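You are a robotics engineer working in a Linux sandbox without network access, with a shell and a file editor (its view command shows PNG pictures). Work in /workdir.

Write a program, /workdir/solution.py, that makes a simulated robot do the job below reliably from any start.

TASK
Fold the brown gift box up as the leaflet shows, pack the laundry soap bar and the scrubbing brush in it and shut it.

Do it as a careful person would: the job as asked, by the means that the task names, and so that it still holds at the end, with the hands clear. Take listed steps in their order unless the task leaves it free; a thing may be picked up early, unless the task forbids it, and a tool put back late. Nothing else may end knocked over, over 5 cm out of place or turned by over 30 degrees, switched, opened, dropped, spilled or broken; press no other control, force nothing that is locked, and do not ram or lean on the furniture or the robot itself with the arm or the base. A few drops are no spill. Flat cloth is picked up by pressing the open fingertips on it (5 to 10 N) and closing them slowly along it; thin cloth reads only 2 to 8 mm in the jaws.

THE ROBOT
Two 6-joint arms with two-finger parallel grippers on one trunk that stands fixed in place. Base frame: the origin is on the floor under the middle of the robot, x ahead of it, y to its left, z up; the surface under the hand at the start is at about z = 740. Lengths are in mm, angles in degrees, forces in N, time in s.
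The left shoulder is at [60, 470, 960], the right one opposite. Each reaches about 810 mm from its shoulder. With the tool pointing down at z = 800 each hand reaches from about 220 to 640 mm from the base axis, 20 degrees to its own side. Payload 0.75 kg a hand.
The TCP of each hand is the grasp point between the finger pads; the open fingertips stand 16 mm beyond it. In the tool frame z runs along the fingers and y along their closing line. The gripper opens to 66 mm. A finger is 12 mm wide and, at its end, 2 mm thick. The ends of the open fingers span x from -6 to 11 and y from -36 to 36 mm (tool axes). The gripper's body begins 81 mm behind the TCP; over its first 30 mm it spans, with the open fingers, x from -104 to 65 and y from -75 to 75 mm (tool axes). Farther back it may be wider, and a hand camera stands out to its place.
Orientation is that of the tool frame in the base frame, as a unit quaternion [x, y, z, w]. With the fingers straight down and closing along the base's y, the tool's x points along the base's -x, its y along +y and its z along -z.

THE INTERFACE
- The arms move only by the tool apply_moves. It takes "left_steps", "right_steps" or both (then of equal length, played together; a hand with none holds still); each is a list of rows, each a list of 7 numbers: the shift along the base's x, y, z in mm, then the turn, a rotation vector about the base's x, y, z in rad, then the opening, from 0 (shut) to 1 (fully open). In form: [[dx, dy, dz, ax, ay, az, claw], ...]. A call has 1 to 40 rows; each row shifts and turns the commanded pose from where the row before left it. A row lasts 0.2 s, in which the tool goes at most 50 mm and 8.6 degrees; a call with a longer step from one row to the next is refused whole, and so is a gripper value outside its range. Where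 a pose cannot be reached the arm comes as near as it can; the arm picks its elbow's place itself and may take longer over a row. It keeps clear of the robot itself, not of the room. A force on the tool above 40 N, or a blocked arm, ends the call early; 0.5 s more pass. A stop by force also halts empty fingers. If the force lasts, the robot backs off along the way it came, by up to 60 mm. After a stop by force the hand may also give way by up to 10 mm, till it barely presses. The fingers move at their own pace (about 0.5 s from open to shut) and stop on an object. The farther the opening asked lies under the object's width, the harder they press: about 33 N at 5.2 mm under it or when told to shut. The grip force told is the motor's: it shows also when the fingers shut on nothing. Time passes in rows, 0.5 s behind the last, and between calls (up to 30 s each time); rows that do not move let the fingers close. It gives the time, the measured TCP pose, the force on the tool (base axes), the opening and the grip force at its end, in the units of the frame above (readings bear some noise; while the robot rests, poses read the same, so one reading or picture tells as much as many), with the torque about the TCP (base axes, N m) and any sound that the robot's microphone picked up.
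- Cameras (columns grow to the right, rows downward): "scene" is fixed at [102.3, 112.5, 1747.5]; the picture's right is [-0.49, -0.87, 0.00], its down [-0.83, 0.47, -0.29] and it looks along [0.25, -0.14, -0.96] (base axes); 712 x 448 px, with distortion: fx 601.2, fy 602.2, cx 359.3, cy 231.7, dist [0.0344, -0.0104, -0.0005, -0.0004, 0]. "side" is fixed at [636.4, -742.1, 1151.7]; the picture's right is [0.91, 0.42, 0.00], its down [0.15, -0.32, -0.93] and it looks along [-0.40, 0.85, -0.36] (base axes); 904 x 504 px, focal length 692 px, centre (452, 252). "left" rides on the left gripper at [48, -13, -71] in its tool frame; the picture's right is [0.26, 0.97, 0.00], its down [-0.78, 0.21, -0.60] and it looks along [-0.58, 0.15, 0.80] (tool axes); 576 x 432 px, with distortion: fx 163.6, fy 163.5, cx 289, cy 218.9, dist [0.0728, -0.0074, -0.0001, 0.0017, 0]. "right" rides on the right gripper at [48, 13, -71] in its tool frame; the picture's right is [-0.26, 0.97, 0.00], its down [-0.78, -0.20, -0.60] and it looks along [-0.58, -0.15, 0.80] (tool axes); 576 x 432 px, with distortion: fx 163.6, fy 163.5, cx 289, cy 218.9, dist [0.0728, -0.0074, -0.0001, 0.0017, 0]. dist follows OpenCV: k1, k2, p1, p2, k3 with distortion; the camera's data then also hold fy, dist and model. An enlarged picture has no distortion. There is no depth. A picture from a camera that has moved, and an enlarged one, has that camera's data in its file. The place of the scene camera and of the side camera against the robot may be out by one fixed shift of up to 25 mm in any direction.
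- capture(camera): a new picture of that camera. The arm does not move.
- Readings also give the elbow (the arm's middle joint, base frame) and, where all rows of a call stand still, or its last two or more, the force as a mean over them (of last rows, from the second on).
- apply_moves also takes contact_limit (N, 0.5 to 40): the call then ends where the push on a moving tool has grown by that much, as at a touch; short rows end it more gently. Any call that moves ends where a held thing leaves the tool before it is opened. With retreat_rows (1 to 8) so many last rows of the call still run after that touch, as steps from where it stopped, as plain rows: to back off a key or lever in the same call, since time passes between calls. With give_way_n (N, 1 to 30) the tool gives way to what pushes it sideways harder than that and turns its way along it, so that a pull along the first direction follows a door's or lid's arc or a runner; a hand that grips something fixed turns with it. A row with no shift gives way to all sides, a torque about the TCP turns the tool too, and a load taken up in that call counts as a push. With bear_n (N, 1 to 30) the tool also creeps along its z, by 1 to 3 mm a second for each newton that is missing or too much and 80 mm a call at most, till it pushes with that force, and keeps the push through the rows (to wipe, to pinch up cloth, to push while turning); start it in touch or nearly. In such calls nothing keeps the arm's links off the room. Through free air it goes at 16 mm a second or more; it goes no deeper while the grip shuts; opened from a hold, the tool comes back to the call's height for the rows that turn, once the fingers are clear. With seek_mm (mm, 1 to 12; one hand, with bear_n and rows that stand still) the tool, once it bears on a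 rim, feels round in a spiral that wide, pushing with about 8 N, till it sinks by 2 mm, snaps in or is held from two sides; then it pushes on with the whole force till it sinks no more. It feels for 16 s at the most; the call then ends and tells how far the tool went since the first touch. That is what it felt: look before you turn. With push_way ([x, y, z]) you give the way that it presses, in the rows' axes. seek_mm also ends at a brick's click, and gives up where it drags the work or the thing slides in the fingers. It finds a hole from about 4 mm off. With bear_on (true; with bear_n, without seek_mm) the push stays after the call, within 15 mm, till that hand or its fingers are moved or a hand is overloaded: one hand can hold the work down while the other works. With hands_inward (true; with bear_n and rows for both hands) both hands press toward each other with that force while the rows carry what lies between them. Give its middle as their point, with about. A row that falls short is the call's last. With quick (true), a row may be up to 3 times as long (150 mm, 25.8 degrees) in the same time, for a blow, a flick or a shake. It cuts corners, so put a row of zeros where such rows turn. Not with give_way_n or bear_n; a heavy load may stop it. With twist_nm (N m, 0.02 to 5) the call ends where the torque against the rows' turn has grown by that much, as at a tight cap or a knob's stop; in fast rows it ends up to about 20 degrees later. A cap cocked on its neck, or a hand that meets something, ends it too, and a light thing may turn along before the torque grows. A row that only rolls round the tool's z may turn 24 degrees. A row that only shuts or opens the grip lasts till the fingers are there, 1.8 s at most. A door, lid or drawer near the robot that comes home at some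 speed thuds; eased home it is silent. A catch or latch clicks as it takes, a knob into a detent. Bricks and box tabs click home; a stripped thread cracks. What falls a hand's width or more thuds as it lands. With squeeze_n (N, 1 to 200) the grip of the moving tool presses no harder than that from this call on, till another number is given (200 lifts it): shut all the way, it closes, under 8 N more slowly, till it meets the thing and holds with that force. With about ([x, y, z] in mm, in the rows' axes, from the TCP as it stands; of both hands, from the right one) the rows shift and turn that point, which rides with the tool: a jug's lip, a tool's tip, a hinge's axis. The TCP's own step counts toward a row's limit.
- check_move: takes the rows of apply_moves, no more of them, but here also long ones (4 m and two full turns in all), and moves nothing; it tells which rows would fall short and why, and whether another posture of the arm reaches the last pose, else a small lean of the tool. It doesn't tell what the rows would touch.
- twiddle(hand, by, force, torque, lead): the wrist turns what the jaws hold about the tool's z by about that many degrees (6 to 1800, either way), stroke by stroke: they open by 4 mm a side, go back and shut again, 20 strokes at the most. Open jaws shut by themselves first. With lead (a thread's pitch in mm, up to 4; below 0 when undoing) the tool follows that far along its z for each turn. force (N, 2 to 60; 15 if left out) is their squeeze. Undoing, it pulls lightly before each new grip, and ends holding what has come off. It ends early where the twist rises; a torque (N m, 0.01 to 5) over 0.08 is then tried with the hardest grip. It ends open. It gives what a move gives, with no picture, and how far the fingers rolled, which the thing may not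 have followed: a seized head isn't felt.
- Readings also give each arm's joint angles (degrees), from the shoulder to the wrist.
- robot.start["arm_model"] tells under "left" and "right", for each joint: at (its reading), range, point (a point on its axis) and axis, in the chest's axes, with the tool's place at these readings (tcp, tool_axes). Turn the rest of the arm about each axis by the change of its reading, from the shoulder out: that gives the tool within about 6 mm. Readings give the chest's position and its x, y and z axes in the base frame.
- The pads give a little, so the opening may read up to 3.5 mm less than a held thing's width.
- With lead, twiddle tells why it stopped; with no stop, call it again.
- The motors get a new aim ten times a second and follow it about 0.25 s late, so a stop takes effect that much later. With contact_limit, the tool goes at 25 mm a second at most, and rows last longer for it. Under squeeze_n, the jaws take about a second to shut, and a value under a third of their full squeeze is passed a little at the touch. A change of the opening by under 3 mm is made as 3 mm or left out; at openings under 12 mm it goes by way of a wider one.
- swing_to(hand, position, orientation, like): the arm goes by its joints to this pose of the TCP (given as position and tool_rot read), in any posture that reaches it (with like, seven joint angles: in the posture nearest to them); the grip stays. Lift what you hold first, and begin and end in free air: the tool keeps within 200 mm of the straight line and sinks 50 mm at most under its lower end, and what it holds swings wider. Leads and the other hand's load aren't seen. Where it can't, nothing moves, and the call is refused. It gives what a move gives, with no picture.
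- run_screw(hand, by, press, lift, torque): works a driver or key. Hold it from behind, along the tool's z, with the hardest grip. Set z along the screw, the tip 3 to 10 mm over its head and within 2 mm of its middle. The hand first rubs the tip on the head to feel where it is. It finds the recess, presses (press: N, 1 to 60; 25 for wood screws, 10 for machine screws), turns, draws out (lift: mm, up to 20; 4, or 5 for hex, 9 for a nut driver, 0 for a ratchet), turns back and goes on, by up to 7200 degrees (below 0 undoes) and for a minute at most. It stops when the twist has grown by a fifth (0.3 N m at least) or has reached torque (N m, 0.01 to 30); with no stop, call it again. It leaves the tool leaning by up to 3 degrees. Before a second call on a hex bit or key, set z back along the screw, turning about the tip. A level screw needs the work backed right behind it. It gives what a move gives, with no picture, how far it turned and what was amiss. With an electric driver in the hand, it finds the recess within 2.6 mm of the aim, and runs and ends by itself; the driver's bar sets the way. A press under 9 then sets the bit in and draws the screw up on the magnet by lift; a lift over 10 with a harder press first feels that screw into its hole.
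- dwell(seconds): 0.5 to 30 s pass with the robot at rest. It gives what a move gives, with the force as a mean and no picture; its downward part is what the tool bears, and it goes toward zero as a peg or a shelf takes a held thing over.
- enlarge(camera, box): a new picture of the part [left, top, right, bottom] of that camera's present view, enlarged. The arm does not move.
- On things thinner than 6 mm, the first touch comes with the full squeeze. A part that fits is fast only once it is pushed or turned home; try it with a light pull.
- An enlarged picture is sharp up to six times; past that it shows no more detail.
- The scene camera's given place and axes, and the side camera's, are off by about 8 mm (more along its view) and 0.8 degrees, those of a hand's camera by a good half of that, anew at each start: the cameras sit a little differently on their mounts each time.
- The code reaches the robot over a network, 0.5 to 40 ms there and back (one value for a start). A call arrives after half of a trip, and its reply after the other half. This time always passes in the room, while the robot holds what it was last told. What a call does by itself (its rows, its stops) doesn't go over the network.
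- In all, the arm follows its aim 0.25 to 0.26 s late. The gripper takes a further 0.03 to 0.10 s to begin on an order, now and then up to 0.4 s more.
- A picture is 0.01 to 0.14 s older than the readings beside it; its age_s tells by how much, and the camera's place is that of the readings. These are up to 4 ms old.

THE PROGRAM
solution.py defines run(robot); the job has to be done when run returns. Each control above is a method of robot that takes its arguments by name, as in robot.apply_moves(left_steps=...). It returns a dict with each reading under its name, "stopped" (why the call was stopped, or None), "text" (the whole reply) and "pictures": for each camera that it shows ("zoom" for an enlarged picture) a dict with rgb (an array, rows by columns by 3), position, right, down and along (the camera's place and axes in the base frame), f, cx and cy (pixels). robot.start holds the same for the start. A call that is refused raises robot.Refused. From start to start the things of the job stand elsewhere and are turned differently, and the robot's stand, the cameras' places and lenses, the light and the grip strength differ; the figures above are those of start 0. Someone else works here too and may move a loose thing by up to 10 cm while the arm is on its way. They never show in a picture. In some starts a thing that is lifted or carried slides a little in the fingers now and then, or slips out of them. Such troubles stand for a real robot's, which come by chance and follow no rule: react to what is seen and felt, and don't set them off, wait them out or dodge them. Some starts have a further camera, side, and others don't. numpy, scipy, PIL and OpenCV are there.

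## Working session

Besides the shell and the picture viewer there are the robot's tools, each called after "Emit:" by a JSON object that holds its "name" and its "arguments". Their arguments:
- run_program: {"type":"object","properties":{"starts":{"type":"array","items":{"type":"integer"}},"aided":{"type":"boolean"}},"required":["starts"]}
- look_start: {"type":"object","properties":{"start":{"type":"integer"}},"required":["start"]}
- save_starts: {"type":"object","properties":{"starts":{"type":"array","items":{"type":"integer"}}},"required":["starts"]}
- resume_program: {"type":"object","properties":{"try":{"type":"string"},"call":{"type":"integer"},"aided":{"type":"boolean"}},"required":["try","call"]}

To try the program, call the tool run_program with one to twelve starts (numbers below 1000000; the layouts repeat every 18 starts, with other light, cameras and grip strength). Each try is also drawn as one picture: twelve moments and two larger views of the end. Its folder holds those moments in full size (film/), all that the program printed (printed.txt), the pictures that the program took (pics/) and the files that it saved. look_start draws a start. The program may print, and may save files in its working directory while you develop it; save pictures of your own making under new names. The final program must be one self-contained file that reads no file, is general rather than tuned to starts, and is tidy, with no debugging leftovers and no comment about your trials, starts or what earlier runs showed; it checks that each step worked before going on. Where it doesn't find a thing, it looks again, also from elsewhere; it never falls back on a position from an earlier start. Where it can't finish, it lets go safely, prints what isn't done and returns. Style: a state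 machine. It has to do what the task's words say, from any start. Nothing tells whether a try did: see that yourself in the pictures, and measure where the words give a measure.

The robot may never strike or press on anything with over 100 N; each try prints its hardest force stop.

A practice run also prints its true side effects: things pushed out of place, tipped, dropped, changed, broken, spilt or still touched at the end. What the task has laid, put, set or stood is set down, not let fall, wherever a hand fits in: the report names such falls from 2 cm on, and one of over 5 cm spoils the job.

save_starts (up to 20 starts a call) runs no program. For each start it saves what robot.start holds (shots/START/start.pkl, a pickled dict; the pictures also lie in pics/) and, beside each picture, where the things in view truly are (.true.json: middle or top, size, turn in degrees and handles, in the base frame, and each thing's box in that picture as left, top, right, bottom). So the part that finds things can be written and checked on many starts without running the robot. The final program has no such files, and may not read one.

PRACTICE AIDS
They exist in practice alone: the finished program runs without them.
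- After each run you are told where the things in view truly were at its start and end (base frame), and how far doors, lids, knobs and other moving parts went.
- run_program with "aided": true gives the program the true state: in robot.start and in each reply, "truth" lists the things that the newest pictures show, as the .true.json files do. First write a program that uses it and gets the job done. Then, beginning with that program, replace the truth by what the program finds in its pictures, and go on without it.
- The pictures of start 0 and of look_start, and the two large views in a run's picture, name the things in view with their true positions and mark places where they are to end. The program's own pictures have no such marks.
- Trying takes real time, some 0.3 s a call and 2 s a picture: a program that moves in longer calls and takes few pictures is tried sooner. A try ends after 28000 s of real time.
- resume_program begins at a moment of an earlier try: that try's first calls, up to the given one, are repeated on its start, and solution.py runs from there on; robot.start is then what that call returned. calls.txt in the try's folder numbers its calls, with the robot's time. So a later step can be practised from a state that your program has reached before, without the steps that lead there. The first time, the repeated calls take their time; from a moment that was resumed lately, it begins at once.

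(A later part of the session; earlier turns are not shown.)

View /workdir/pics/a.png

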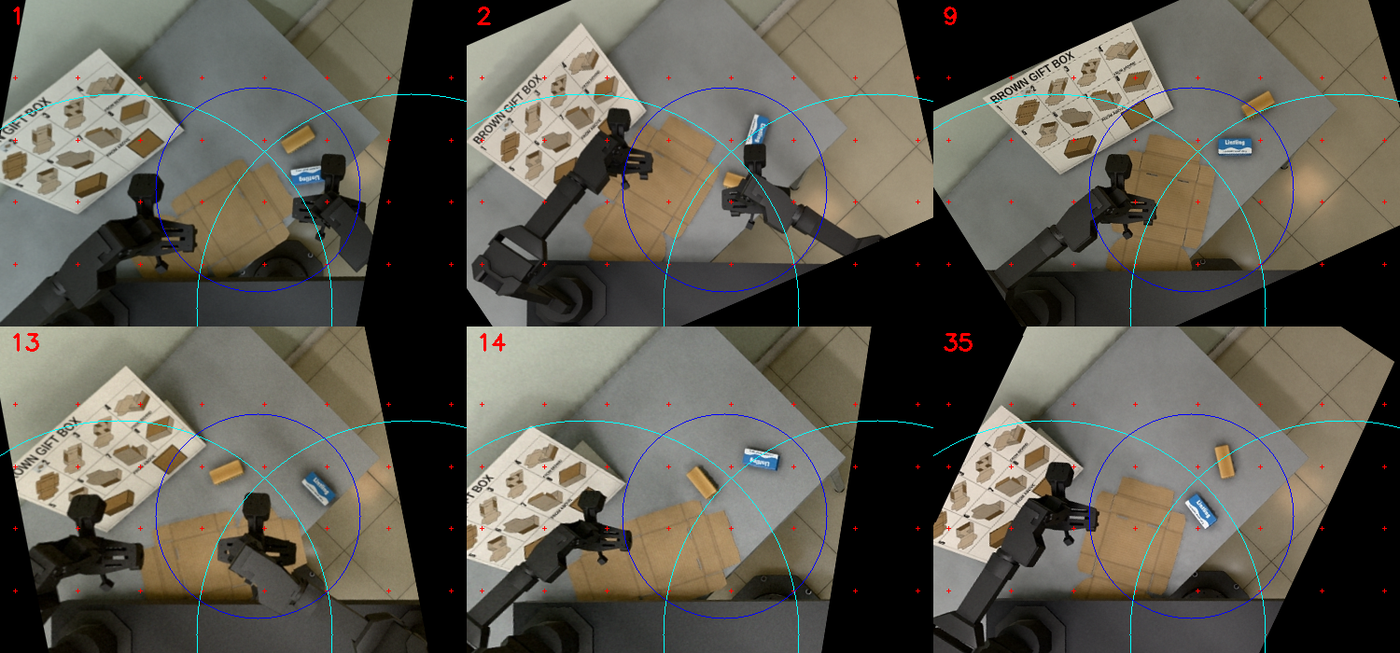

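```bash
cd /workdir && wc -l src/*.py && cat dev/build.sh
```

```text
   267 src/m1_model.py
   233 src/m2_rig.py
   216 src/m3_plan.py
   465 src/m4_vision.py
   648 src/m5_skills.py
   284 src/m6_slide.py
   268 src/m7_job.py
  2381 total
#!/bin/bash
# dev/build.sh [dev files...]  -> solution.py
cd /workdir
cat src/m*.py "$@" > solution.py
python3 -c "import ast;ast.parse(open('solution.py').read())"
```

```bash
cd /workdir && cat src/m7_job.py
```

```text
# ---------------------------------------------------------------- what is still to be folded

def across_from(side):
    return grid(-PANELS[side].out[0] * np.array([20, 45, 70]), (-100, -50, 0, 50, 100))


def ears_of(side):
    return [ear for ear in EARS if PANELS[ear].parent == side]


def side_steps(angles):
    steps = []
    for name in SIDES:
        if angles[name] < 5:
            steps.append(Nick(name, angles, (-40, 0, 40)))
        elif angles[name] < 78 and max(angles[ear] for ear in ears_of(name)) < 30:
            steps.append(Fold(name, angles, (-50, 0, 50), across_from(name)))
    return steps


def ear_steps(angles):
    steps = []
    for side in SIDES:
        ears = [TuckEar(ear, angles) for ear in ears_of(side) if angles[ear] < 78]
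        steps += ears if ears or angles[side] > 83 else [StandSide(side, angles, across_from(side))]
    return steps


def front_steps(angles):
    if angles["front wall"] > 82 and sum(angles[name] for name in ROLL) > 258:
        return [] if angles["tabs"] else [PressTabs(angles)]
    if angles["front wall"] > 30:
        return [RollOver(angles)]
    if edge_of("inner wall", angles)[2] > 6:
        return [RaiseFront(angles)]
    return [Nick("inner wall", angles, (-15, 0, 15))]


def lid_edge_steps(angles):
    steps, angles = [], {**angles, "back wall": 0.0, "lid": 0.0}
    for name in (*WINGS, "lid flap"):
        out = PANELS[name].out
        offsets = np.array([210.0, 222.0, 235.0]) * out[0] if name in WINGS else (-40, 0, 40)
        if angles[name] < 5:
            steps.append(Nick(name, angles, offsets))
        elif name in WINGS and angles[name] < 88:
            spots = grid(-out[0] * np.array([0, 25, 50, 72]), (185, 215, 245))
            steps.append(Fold(name, angles, offsets, spots, top=175.0, press=22.0))
        elif angles[name] < 42:
            steps.append(Fold(name, angles, offsets, grid((-60, -30, 0, 30, 60), (192, 207, 222)), top=104.0, press=0.0))
    return steps


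def back_steps(angles):
    return [RaiseBack(angles)] if angles["back wall"] + angles["lid"] < 20 else []


def pack_steps(angles):
    return [Pack(name, angles) for name in SIZES if not angles[name]]


def lid_steps(angles):
    return [ShutLid(angles)] if angles["back wall"] + angles["lid"] < 172 else []


STAGES = [side_steps, ear_steps, front_steps, lid_edge_steps, back_steps, pack_steps, lid_steps]


def steps_ahead(stage, angles):
    """The steps that will be needed in this stage and the next ones, each with its weight in choosing a place."""
    ahead, stages = [], STAGES[STAGES.index(stage):]
    for weight, wanted in zip((1.0, 0.3, 0.3) if stage is back_steps else (1.0, 0.3), stages):
        while steps := wanted(angles):
            ahead += [(step, weight) for step in steps]
            for step in steps:
                angles = {**angles, **step.result}
    return ahead


def lookout(hand, target, distance):
    """A pose in which the hand's camera has a point on the table well in view, from the side of its own shoulder."""
    heading = (target - SHOULDER[hand]) * (1, 1, 0)
    lean = np.degrees(np.arcsin(np.clip((np.linalg.norm(heading) - 215) / (distance + WRIST_TO_TCP), 0.1, 0.72)))
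    ahead = unit(heading) * sind(lean) - Z * cosd(lean)
    tcp = target - ahead * distance
    tcp -= unit(heading) * max(0, np.linalg.norm((tcp - ahead * WRIST_TO_TCP - SHOULDER[hand])[:2]) - 500)
    return Pose(tcp, tool_axes(ahead, np.cross(Z, heading)), 0.0)


class Job:
    def __init__(self, robot):
        self.rig, self.sight = Rig(robot), Sight()
        self.world = self.scene = self.load = None
        self.doubtful = []
        self.done = {"tabs": 0, **dict.fromkeys(SIZES, 0)}

    def view(self, source, picture=None):
        rig = self.rig
        view = View(source, picture or rig.picture(source), rig.reading(source) if source in HANDS else None)
        view.camera = self.sight.camera(view)
        balls = [arm_balls(hand, *vars(rig.pose(hand)).values()) for hand in HANDS]
        blocks = [(Frame(np.eye(3), np.zeros(3)), *map(np.array, PLATFORM))]
        if self.load:
            corners = block(self.load.name)
            blocks.append((self.load.frame(rig), corners.min(0) - 6, corners.max(0) + 6))
        view.mask(np.vstack(balls), np.tile(ARM_RADII, 2), blocks)
        return view

    def close_up(self):
        """An enlarged view of the box from the scene camera."""
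        size = np.array(self.scene.maps.shape[1::-1])
        pixels = self.scene.project(self.world.box(np.vstack(slabs(self.world.angles))))
        half = max(np.ptp(pixels, axis=0) / size * 0.5 + 0.07)
        if half > 0.42:
            return self.view("scene")
        middle = np.clip((pixels.min(0) + pixels.max(0)) / 2, half * size, (1 - half) * size)
        return self.view("scene", self.rig.enlarged("scene", [*(middle - half * size), *(middle + half * size)]))

    def adopt(self):
        """Takes over what the sight has made of the last views."""
        for name in ROLL if self.done["tabs"] else ():
            self.sight.assume_angle(name, 90.0, 0.5)
        self.world = replace(self.world, box=self.sight.box, angles={**self.sight.angles, **self.done})
        for hand in HANDS:
            self.rig.recalibrate(self.sight.calibration(hand))

    def grounds(self, views):
        """The views laid onto the table, less the box and, where they are known, the leaflet and the floor."""
        world, grounds = self.world, [Ground(view) for view in views]
        for ground in grounds:
            ground.leave_out([world.box(corners) for corners in slabs(world.angles)])
            if world.edge:
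                ground.leave_out([world.leaflet(LEAFLET)], 16)
                ground.known &= (ground.cells - world.edge.origin[:2]) @ world.edge.rot[:2, 0] > 0
        return grounds

    def see_room(self, views):
        """Finds the table's edge and the leaflet."""
        world, near = self.world, self.world.box.flat()
        world.edge = None
        grounds = self.grounds(views)
        world.edge = find_edge(grounds, near)
        world.leaflet = find_leaflet(grounds, world.edge, near)[1]

    def see_things(self, views):
        grounds = self.grounds(views)
        for name in SIZES:
            fit, frame = find_thing(name, grounds, self.world.box.flat(), 700)
            if fit > 0.6:
                self.world.things[name] = frame

    def first_look(self):
        views = [self.view(source, self.rig.robot.start["pictures"][source]) for source in ("scene", *HANDS)]
        for view in views[1:]:
            self.sight.see_fingers(view)
        self.sight.search_box(views, np.array([400.0, 0.0, 0.0]), 450, 180)
        self.sight.refine(views, rounds=9)
        self.scene, self.world = views[0], World(self.sight.box, None, None, {}, self.sight.angles)
        self.adopt()
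        self.see_room(views)
        self.see_things(views)
        self.survey(wide=True)

    def survey(self, wide=False):
        """Draws both hands back, and looks at the box with their cameras and the scene camera."""
        world, doubtful = self.world, self.doubtful
        corners = [corners for name, corners in zip(PANELS, slabs(world.angles)) if name in doubtful or not doubtful]
        target = world.box(np.vstack(corners).mean(0) * (0.7, 0.7, 0))
        travel(self.rig, world, {hand: lookout(hand, target, 420 if wide else 300) for hand in HANDS})
        views = [self.view("scene") if wide else self.close_up(), *map(self.view, HANDS)]
        self.sight.track(views, doubtful)
        self.doubtful = []
        self.adopt()
        if wide:
            self.see_room(views)
        self.see_things(views)

    def glance(self, hands, slid=1.0):
        """Makes sure from close by that the box is where it was, and learns how the hands stand to it."""
        views = [self.view(hand) for hand in hands]
        self.sight.loosen(slid)
        for doubt in (2.5, 6.0):
            for hand in hands:
                self.sight.loosen_arm(hand, doubt)
            if self.sight.try_refine(views):
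                self.adopt()
                return self.world.box
        raise Trouble("the box is not where it was")

    def expect(self, angles, doubt=6.0):
        for name, angle in angles.items():
            if name in CREASES:
                self.sight.assume_angle(name, angle, doubt)
            else:
                self.done[name] = angle
        self.adopt()

    def expect_box(self, place, doubt):
        self.sight.assume(Sight.PART["box"], place, (doubt / 2, doubt / 2, doubt / 5))

    def spot(self, name, hand):
        """Looks at a loose thing from above it, and makes sure that it is still where it was."""
        before = self.world.things.pop(name).flat()
        fit, frame = find_thing(name, self.grounds([self.view(hand)]), before, 130)
        if fit < 0.3:
            raise Trouble(f"the {name} is no longer there")
        place = frame.flat()
        place[2] = before[2] + wrap(2 * (place[2] - before[2])) / 2
        self.world.things[name] = on_table(place)
        if np.hypot(*(place - before)[:2]) > 20 or abs(place[2] - before[2]) > 15:
            raise Trouble(f"the {name} has been moved")

    def parked(self, hand):
        return Pose(*arm_forward(hand, PARKED[hand])[:2], 0.0)

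    def carry_out(self, step, plan):
        goals = step.approach(plan, self.world)
        travel(self.rig, self.world, {OTHER[plan.hand]: self.parked(OTHER[plan.hand]), **goals})
        self.rig.settle(*goals, within=3, tries=1)
        step.look(self, plan)
        self.doubtful = [name for name in step.result if name in CREASES]
        self.world.failed += tuple(goals.items())
        step.perform(self, plan)
        self.expect(step.result)
        self.survey()
        if step.worked(self.world.angles):
            self.world.failed = ()

    def withdraw(self):
        """Takes the load off both hands, and draws them back and up from whatever they touch."""
        rig, paths = self.rig, {}
        if self.load and self.load.is_held(rig):
            self.load.put_back(self)
        self.load = None
        for hand in HANDS:
            here = rig.pose(hand)
            if here.tcp[2] < TABLE_Z + 170:
                here = here.opened(min(JAW, here.width + 10) if here.width > 2 else 0)
                back = here.shifted(Z * 12 - here.rot[:, 2] * 30)
                paths[hand] = [here, here, back, back.shifted(Z * 70)]
        if paths:
            rig.move(paths, step=15, squeeze_n=200)

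    def recover(self):
        self.withdraw()
        self.survey()

    def move_box(self, goal):
        for _ in range(3):
            off = self.world.box.flat() - goal
            if np.hypot(*off[:2]) < 14 and abs(wrap(off[2])) < 5 or not (move := plan_move(self.world, goal)):
                return
            self.carry_out(*move)

    def advance(self, stage):
        """Does one step of a stage, or moves the box to where one can be done. True once the stage is complete."""
        steps = stage(self.world.angles)
        plans = [(plan, step) for step in steps if (plan := best_plan(step, self.world)) and plan.cost < BEARABLE]
        if plans:
            plan, step = min(plans, key=lambda pair: pair[0].cost)
            self.carry_out(step, plan)
        elif steps and stage is pack_steps and not any(within_grasp(step.name, self.world) for step in steps):
            self.carry_out(*plan_fetch(steps[0].name, self.world))
        elif steps:
            self.move_box(choose_place(self.world, steps, steps_ahead(stage, self.world.angles)))
        return not steps
```

```bash
cd /workdir && cat src/m6_slide.py
```

```text
# ---------------------------------------------------------------- moving the box and the things

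class Carry(Step):
    """Moves the box over the table by one of its standing walls."""
    name = "box"
    touched = [*SIDES, *ROLL]
    OPENING = 36.0
    LIFT = 6.0

    def __init__(self, world, places):
        angles, ways = world.angles, []
        self.places = places
        motions = [world.box.inverse() @ on_table(place) for place in places[3::3]]
        walls = [side for side in SIDES if angles[side] > 65] + ["front wall"] * bool(angles["tabs"])
        for wall, offset, finger, lean, sideways in itertools.product(walls, (-38, 0, 38), (1, -1), (-10, 0, 10), SIDEWAYS):
            hinge = hinge_of(wall)
            point = hinge.point(angles[wall], 36, offset) + Y * 3.4 * (wall == "front wall")
            hold = tip_at(point, hinge.facing(finger, lean, sideways), self.OPENING)
            keys = [hold, *(hold.seen_from(motion) for motion in motions)]
            cost = (sideways / 30) ** 2 + (lean / 12) ** 2 + abs(offset) / 150
            ways.append(Way(cost, [keys[0].shifted(Z * 65), *keys, keys[-1].shifted(Z * 65)]))
        self.work = Choice(ways, [(1, angles)], self.touched)

    def perform(self, job, plan):
        rig, hand, hold = job.rig, plan.hand, plan.way.keys[1]
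        rig.go(hand, hold.seen_from(job.world.box), step=25)
        rig.settle(hand, within=2, tries=1)
        rig.go(hand, *[rig.aim[hand].opened(0)] * 4)
        path = [hold.seen_from(on_table(place)).opened(0).shifted(Z * self.LIFT) for place in self.places]
        job.expect_box(self.places[-1], doubt=25)
        rig.go(hand, *path, step=14, angle=4)
        rig.go(hand, path[-1].shifted(-Z * (self.LIFT - 2)))
        job.note("carried")
        here = rig.aim[hand].opened(self.OPENING)
        rig.go(hand, here, here, here.shifted(Z * 65), step=22)


class Drag(Step):
    """Slides the flat blank or a loose thing straight over the table, under one pressing fingertip."""
    PRESS = 14.0

    def __init__(self, name, world, spots, shift):
        self.name, self.touched, self.shift = name, [name], shift
        along = shift @ world.box.rot
        ways = [Way(way.cost, [*way.keys, *(key.shifted(along) for key in way.keys[::-1])], way.style)
                for way in anchor_ways(spots, (0, 15, 28, 38, 45))]
        self.work = Choice(ways, [(1, world.angles)])

    def surcharge(self, hand, way, world):
        """The finger needs the table under it."""
        ends = world.edge.inverse()(world.box(way.style) + np.outer((0, 1), self.shift))
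        return 0.0 if ends[:, 0].min() > 30 else np.inf

    def perform(self, job, plan):
        rig, hand, extra = job.rig, plan.hand, -self.PRESS * Z
        rig.press_on(hand, plan.way.keys[1].seen_from(job.world.box), extra)
        start, drag = rig.pose(hand).opened(0), unit(self.shift) * self.PRESS / 2
        if self.name == "box":
            job.expect_box(job.world.box.flat() + self.shift, doubt=15)
        else:
            job.world.things[self.name] = Frame(np.eye(3), self.shift) @ job.world.things[self.name]
        for share in np.linspace(0, 1, int(np.linalg.norm(self.shift) / 22) + 2)[1:]:
            pose = start.shifted(self.shift * share)
            rig.go(hand, rig.sprung(hand, pose, extra + drag), step=8)
            level = pose.shifted(Z * (rig.pose(hand).tcp - pose.tcp)[2])
            sideways = capped((extra + 0.4 * rig.lag_force(hand, level)) * (1, 1, 0), 6)
            extra = sideways + Z * (extra[2] - 0.5 * (self.PRESS + rig.effort(hand)[2]))
            job.note("drag")
        rig.lift_off(hand, HOVER - 20)


def line_of_places(start, goal, count):
    return start + np.outer(np.linspace(0, 1, count), [*(goal - start)[:2], wrap(goal[2] - start[2])])


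def plan_move(world, goal):
    """A step that takes the box to the goal, or as far toward it as one hand can, with its plan; or None."""
    here, standing = world.box.flat(), max(world.angles[side] for side in SIDES) > 65
    for share in (1, 0.7, 0.45, 0.25):
        places = line_of_places(here, line_of_places(here, goal, 21)[int(20 * share)], 13)
        if standing:
            step = Carry(world, places)
        else:
            spots = lying(grid((-50, 0, 50), (-105, -40, 0, 40, 105, 205)), world.angles)
            step = Drag("box", world, spots, (places[-1] - here) * (1, 1, 0))
        plan = best_plan(step, world, TRIFLING)
        if plan and plan.cost < BEARABLE + 2:
            return step, plan
    return None


def rim_points(angles):
    """Points along the edges of all panels, in the box frame."""
    points = []
    for name, frame in panel_frames(angles).items():
        corners = np.pad(PANELS[name].outline, ((0, 0), (0, 1)))
        for a, b in zip(corners, np.roll(corners, 1, 0)):
            points.extend(frame(np.linspace(a, b, int(np.linalg.norm(b - a) / 40) + 1, endpoint=False)))
    return np.array(points)


def room_at(world, rim, places):
    """How much room the box has round it at each of these places, and before it would tip off the table."""
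    c, s = cosd(places[:, 2:]), sind(places[:, 2:])
    points = np.vstack([rim, rim.mean(0)])
    points = np.stack([places[:, :1] + c * points[:, 0] - s * points[:, 1], places[:, 1:2] + s * points[:, 0] + c * points[:, 1],
                       TABLE_Z + points[:, 2] + 0 * c], -1)
    middles = np.stack([points[:, -1], np.pad(places[:, :2], ((0, 0), (0, 1)))], 1)
    return np.minimum(world.distance(points, berth=0).min(1), world.edge.inverse()(middles)[..., 0].min(1) - 45)


def choose_place(world, now, later):
    """The place to move the box to, so that one of the steps `now` and as many as may be of `later` can be done."""
    here, rim = world.box.flat(), rim_points(world.angles)
    least = min(12.0, room_at(world, rim, here[None])[0] - 1)
    turnable = max(world.angles[side] for side in SIDES) > 65

    def distance(places):
        return np.hypot(*(places - here).T[:2]) / 200 + abs(wrap(places[..., 2] - here[2])) / 60

    def burden(place, bound):
        there, total = replace(world, box=on_table(place)), distance(place)
        if total > bound or room_at(world, rim, line_of_places(here, place, 16)).min() < least:
            return np.inf
        if not any(plan_cost(step, there) < EASY for step in now):
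            return np.inf
        for step, weight in later:
            total += weight * (plan_cost(step, there) - TRIFLING)
            if total > bound:
                return np.inf
        return total if plan_move(world, place) else np.inf

    def best_of(places, best, bound):
        places = places[room_at(world, rim, places) > 20]
        for place in places[np.argsort(distance(places))]:
            if (total := burden(place, bound)) < bound:
                best, bound = place, total
        return best, bound

    if turnable:
        coarse = itertools.product(range(300, 620, 45), range(-300, 301, 60), range(0, 360, 18))
    else:
        coarse = itertools.product(range(260, 640, 20), range(-320, 321, 30), here[2:])
    nudges = np.array(list(itertools.product((-22, 0, 22), (-30, 0, 30), (-9, 0, 9) if turnable else (0,))), float)
    best, bound = best_of(np.vstack([list(coarse), here + 2 * nudges]), None, np.inf)
    if best is None:
        raise Trouble("no place on the table suits the next step")
    return best_of(best + nudges, best, bound)[0]


SLOTS = {"soap bar": np.array([33.0, 5.0, BOARD]), "brush": np.array([-33.0, 5.0, BOARD])}


@functools.cache
def grasps():
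    """Ways to take a thing across its width, in its own frame. Two in a row differ by half a turn."""
    ways = []
    for along, across, half in itertools.product(range(-42, 43, 7), (-12, -6, 0, 6, 12), (0, 180)):
        hold = tip_at(Z * 13, turn(Z, half) @ turn(X, across) @ turn(Y, along) @ tool_axes(-Z, Y), JAW)
        ways.append(Way((along / 35) ** 2 + (across / 12) ** 2, [hold.shifted(Z * 95), hold], len(ways) // 2))
    return Choice(ways, [])


def grasp_costs(name, hand, world, mind_box=True):
    """For each kind of grasp of a loose thing that this arm can reach, its cost and its way."""
    numbers, costs, balls = grasps().within_reach(hand, replace(world, box=world.things[name]), [name])
    if mind_box:
        costs = np.where((box_distance(world.box.inverse()(balls), world.angles) - ARM_RADII).min((1, 2)) > 3, costs, np.inf)
    return {grasps().ways[numbers[i]].style: (costs[i], grasps().ways[numbers[i]]) for i in np.argsort(-costs)}


def within_grasp(name, world):
    """Whether an arm could pick a loose thing up where it lies, if the box were out of the way."""
    return any(cost < 2.2 for hand in HANDS for cost, _ in grasp_costs(name, hand, world, mind_box=False).values())


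def plan_fetch(name, world):
    """A step that drags a loose thing to where an arm can pick it up, with its plan."""
    thing, to_box = world.things[name], world.box.inverse()
    spots = [to_box(thing((x, 0, SIZES[name][2]))) for x in (0, -18, 18)]
    others = replace(world, things={other: frame for other, frame in world.things.items() if other != name})
    rim = thing([(x, y, 40) for x in (-48, 0, 48) for y in (-20, 20)])
    for length, heading in itertools.product((60, 90, 120, 160, 200), range(0, 360, 20)):
        shift = turn(Z, heading) @ X * length
        swept = rim + np.linspace(0.15, 1, 7)[:, None, None] * shift
        room = np.minimum(others.distance(swept), box_distance(to_box(swept - Z * 38), world.angles))
        on_top = world.edge.inverse()(swept)[..., 0].min() > 20
        moved = replace(world, things={**world.things, name: Frame(thing.rot, thing.origin + shift)})
        if room.min() > 14 and room[-1].min() > 35 and on_top and within_grasp(name, moved):
            step = Drag(name, world, spots, shift)
            if plan := best_plan(step, world, TRIFLING):
                return step, plan
    raise Trouble(f"the {name} is out of reach")


@dataclass
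class Load:
    """A thing between the fingers, with the pose in which it was taken and where it lay then."""
    name: str
    hand: str
    taken_at: Pose
    lay_at: Frame

    def frame(self, rig):
        now = rig.pose(self.hand)
        return Frame(now.rot, now.tcp) @ Frame(self.taken_at.rot, self.taken_at.tcp).inverse() @ self.lay_at

    def is_held(self, rig):
        return abs(rig.pose(self.hand).width - SIZES[self.name][1] + 1) < 7

    def check(self, rig):
        if not self.is_held(rig):
            raise Trouble(f"the {self.name} is not between the fingers")

    def set_down(self, job, pose):
        """Lowers the thing until it is borne, and opens the fingers just clear of it."""
        rig = job.rig
        rig.touch(self.hand, pose.opened(0))
        self.check(rig)
        here = rig.pose(self.hand)
        if here.tcp[2] - pose.tcp[2] > 9:
            raise Trouble(f"the {self.name} has come down on something")
        here = here.opened(here.width + 8)
        rig.go(self.hand, here, here, squeeze_n=200)
        job.load = None

    def put_back(self, job):
        rig = job.rig
        here = rig.pose(self.hand).opened(0)
        rig.go(self.hand, here.shifted(Z * max(0, self.taken_at.tcp[2] + 95 - here.tcp[2])), step=20)
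        travel(rig, job.world, {self.hand: self.taken_at.shifted(Z * 95).opened(0)}, laden=self.hand)
        self.set_down(job, self.taken_at)
        job.world.things[self.name] = self.lay_at


class Pack(Step):
    """Picks a loose thing up across its width, and sets it down in the box."""
    SQUEEZE = 14.0

    def __init__(self, name, angles):
        self.name, self.touched, self.result = name, [name], {name: 1}
        slot = Frame(turn(Z, 90), SLOTS[name])
        ways = [Way(0.0, [key.seen_from(slot).opened(SIZES[name][1] + 6) for key in way.keys], way.style) for way in grasps().ways]
        self.work = Choice(ways, [(1, angles)])
        self.known = {}

    def grasp(self, hand, way, world):
        key = hand, *world.box.flat()
            self.known[key] = grasp_costs(self.name, hand, world) if self.name in world.things else {}
        return self.known[key].get(way.style, (np.inf, None))

    def surcharge(self, hand, way, world):
        return self.grasp(hand, way, world)[0]

    def approach(self, plan, world):
        self.pick = self.grasp(plan.hand, plan.way, world)[1]
        return {plan.hand: self.pick.keys[0].seen_from(world.things[self.name])}

    def look(self, job, plan):
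        job.spot(self.name, plan.hand)

    def perform(self, job, plan):
        rig, hand = job.rig, plan.hand
        above, hold = (key.seen_from(job.world.things[self.name]) for key in self.pick.keys)
        rig.go(hand, above, hold.shifted(Z * 32), step=25)
        rig.settle(hand, within=2, tries=1)
        rig.go(hand, hold, step=12)
        if rig.pose(hand).tcp[2] - hold.tcp[2] > 7:
            raise Trouble(f"a finger has landed on the {self.name}")
        rig.go(hand, hold.opened(0), squeeze_n=self.SQUEEZE)
        job.note(f"gripped {rig.pose(hand).width:.1f}")
        load = job.load = Load(self.name, hand, rig.pose(hand), job.world.things.pop(self.name))
        load.check(rig)
        rig.go(hand, above.opened(0), step=20)
        load.check(rig)
        travel(rig, job.world, {hand: plan.way.keys[0].seen_from(job.world.box).opened(0)}, laden=hand)
        load.check(rig)
        box = job.glance([hand])
        load.set_down(job, plan.way.keys[1].seen_from(box))
        job.expect(self.result)
        rig.go(hand, rig.aim[hand].shifted(Z * 95), step=22)
```

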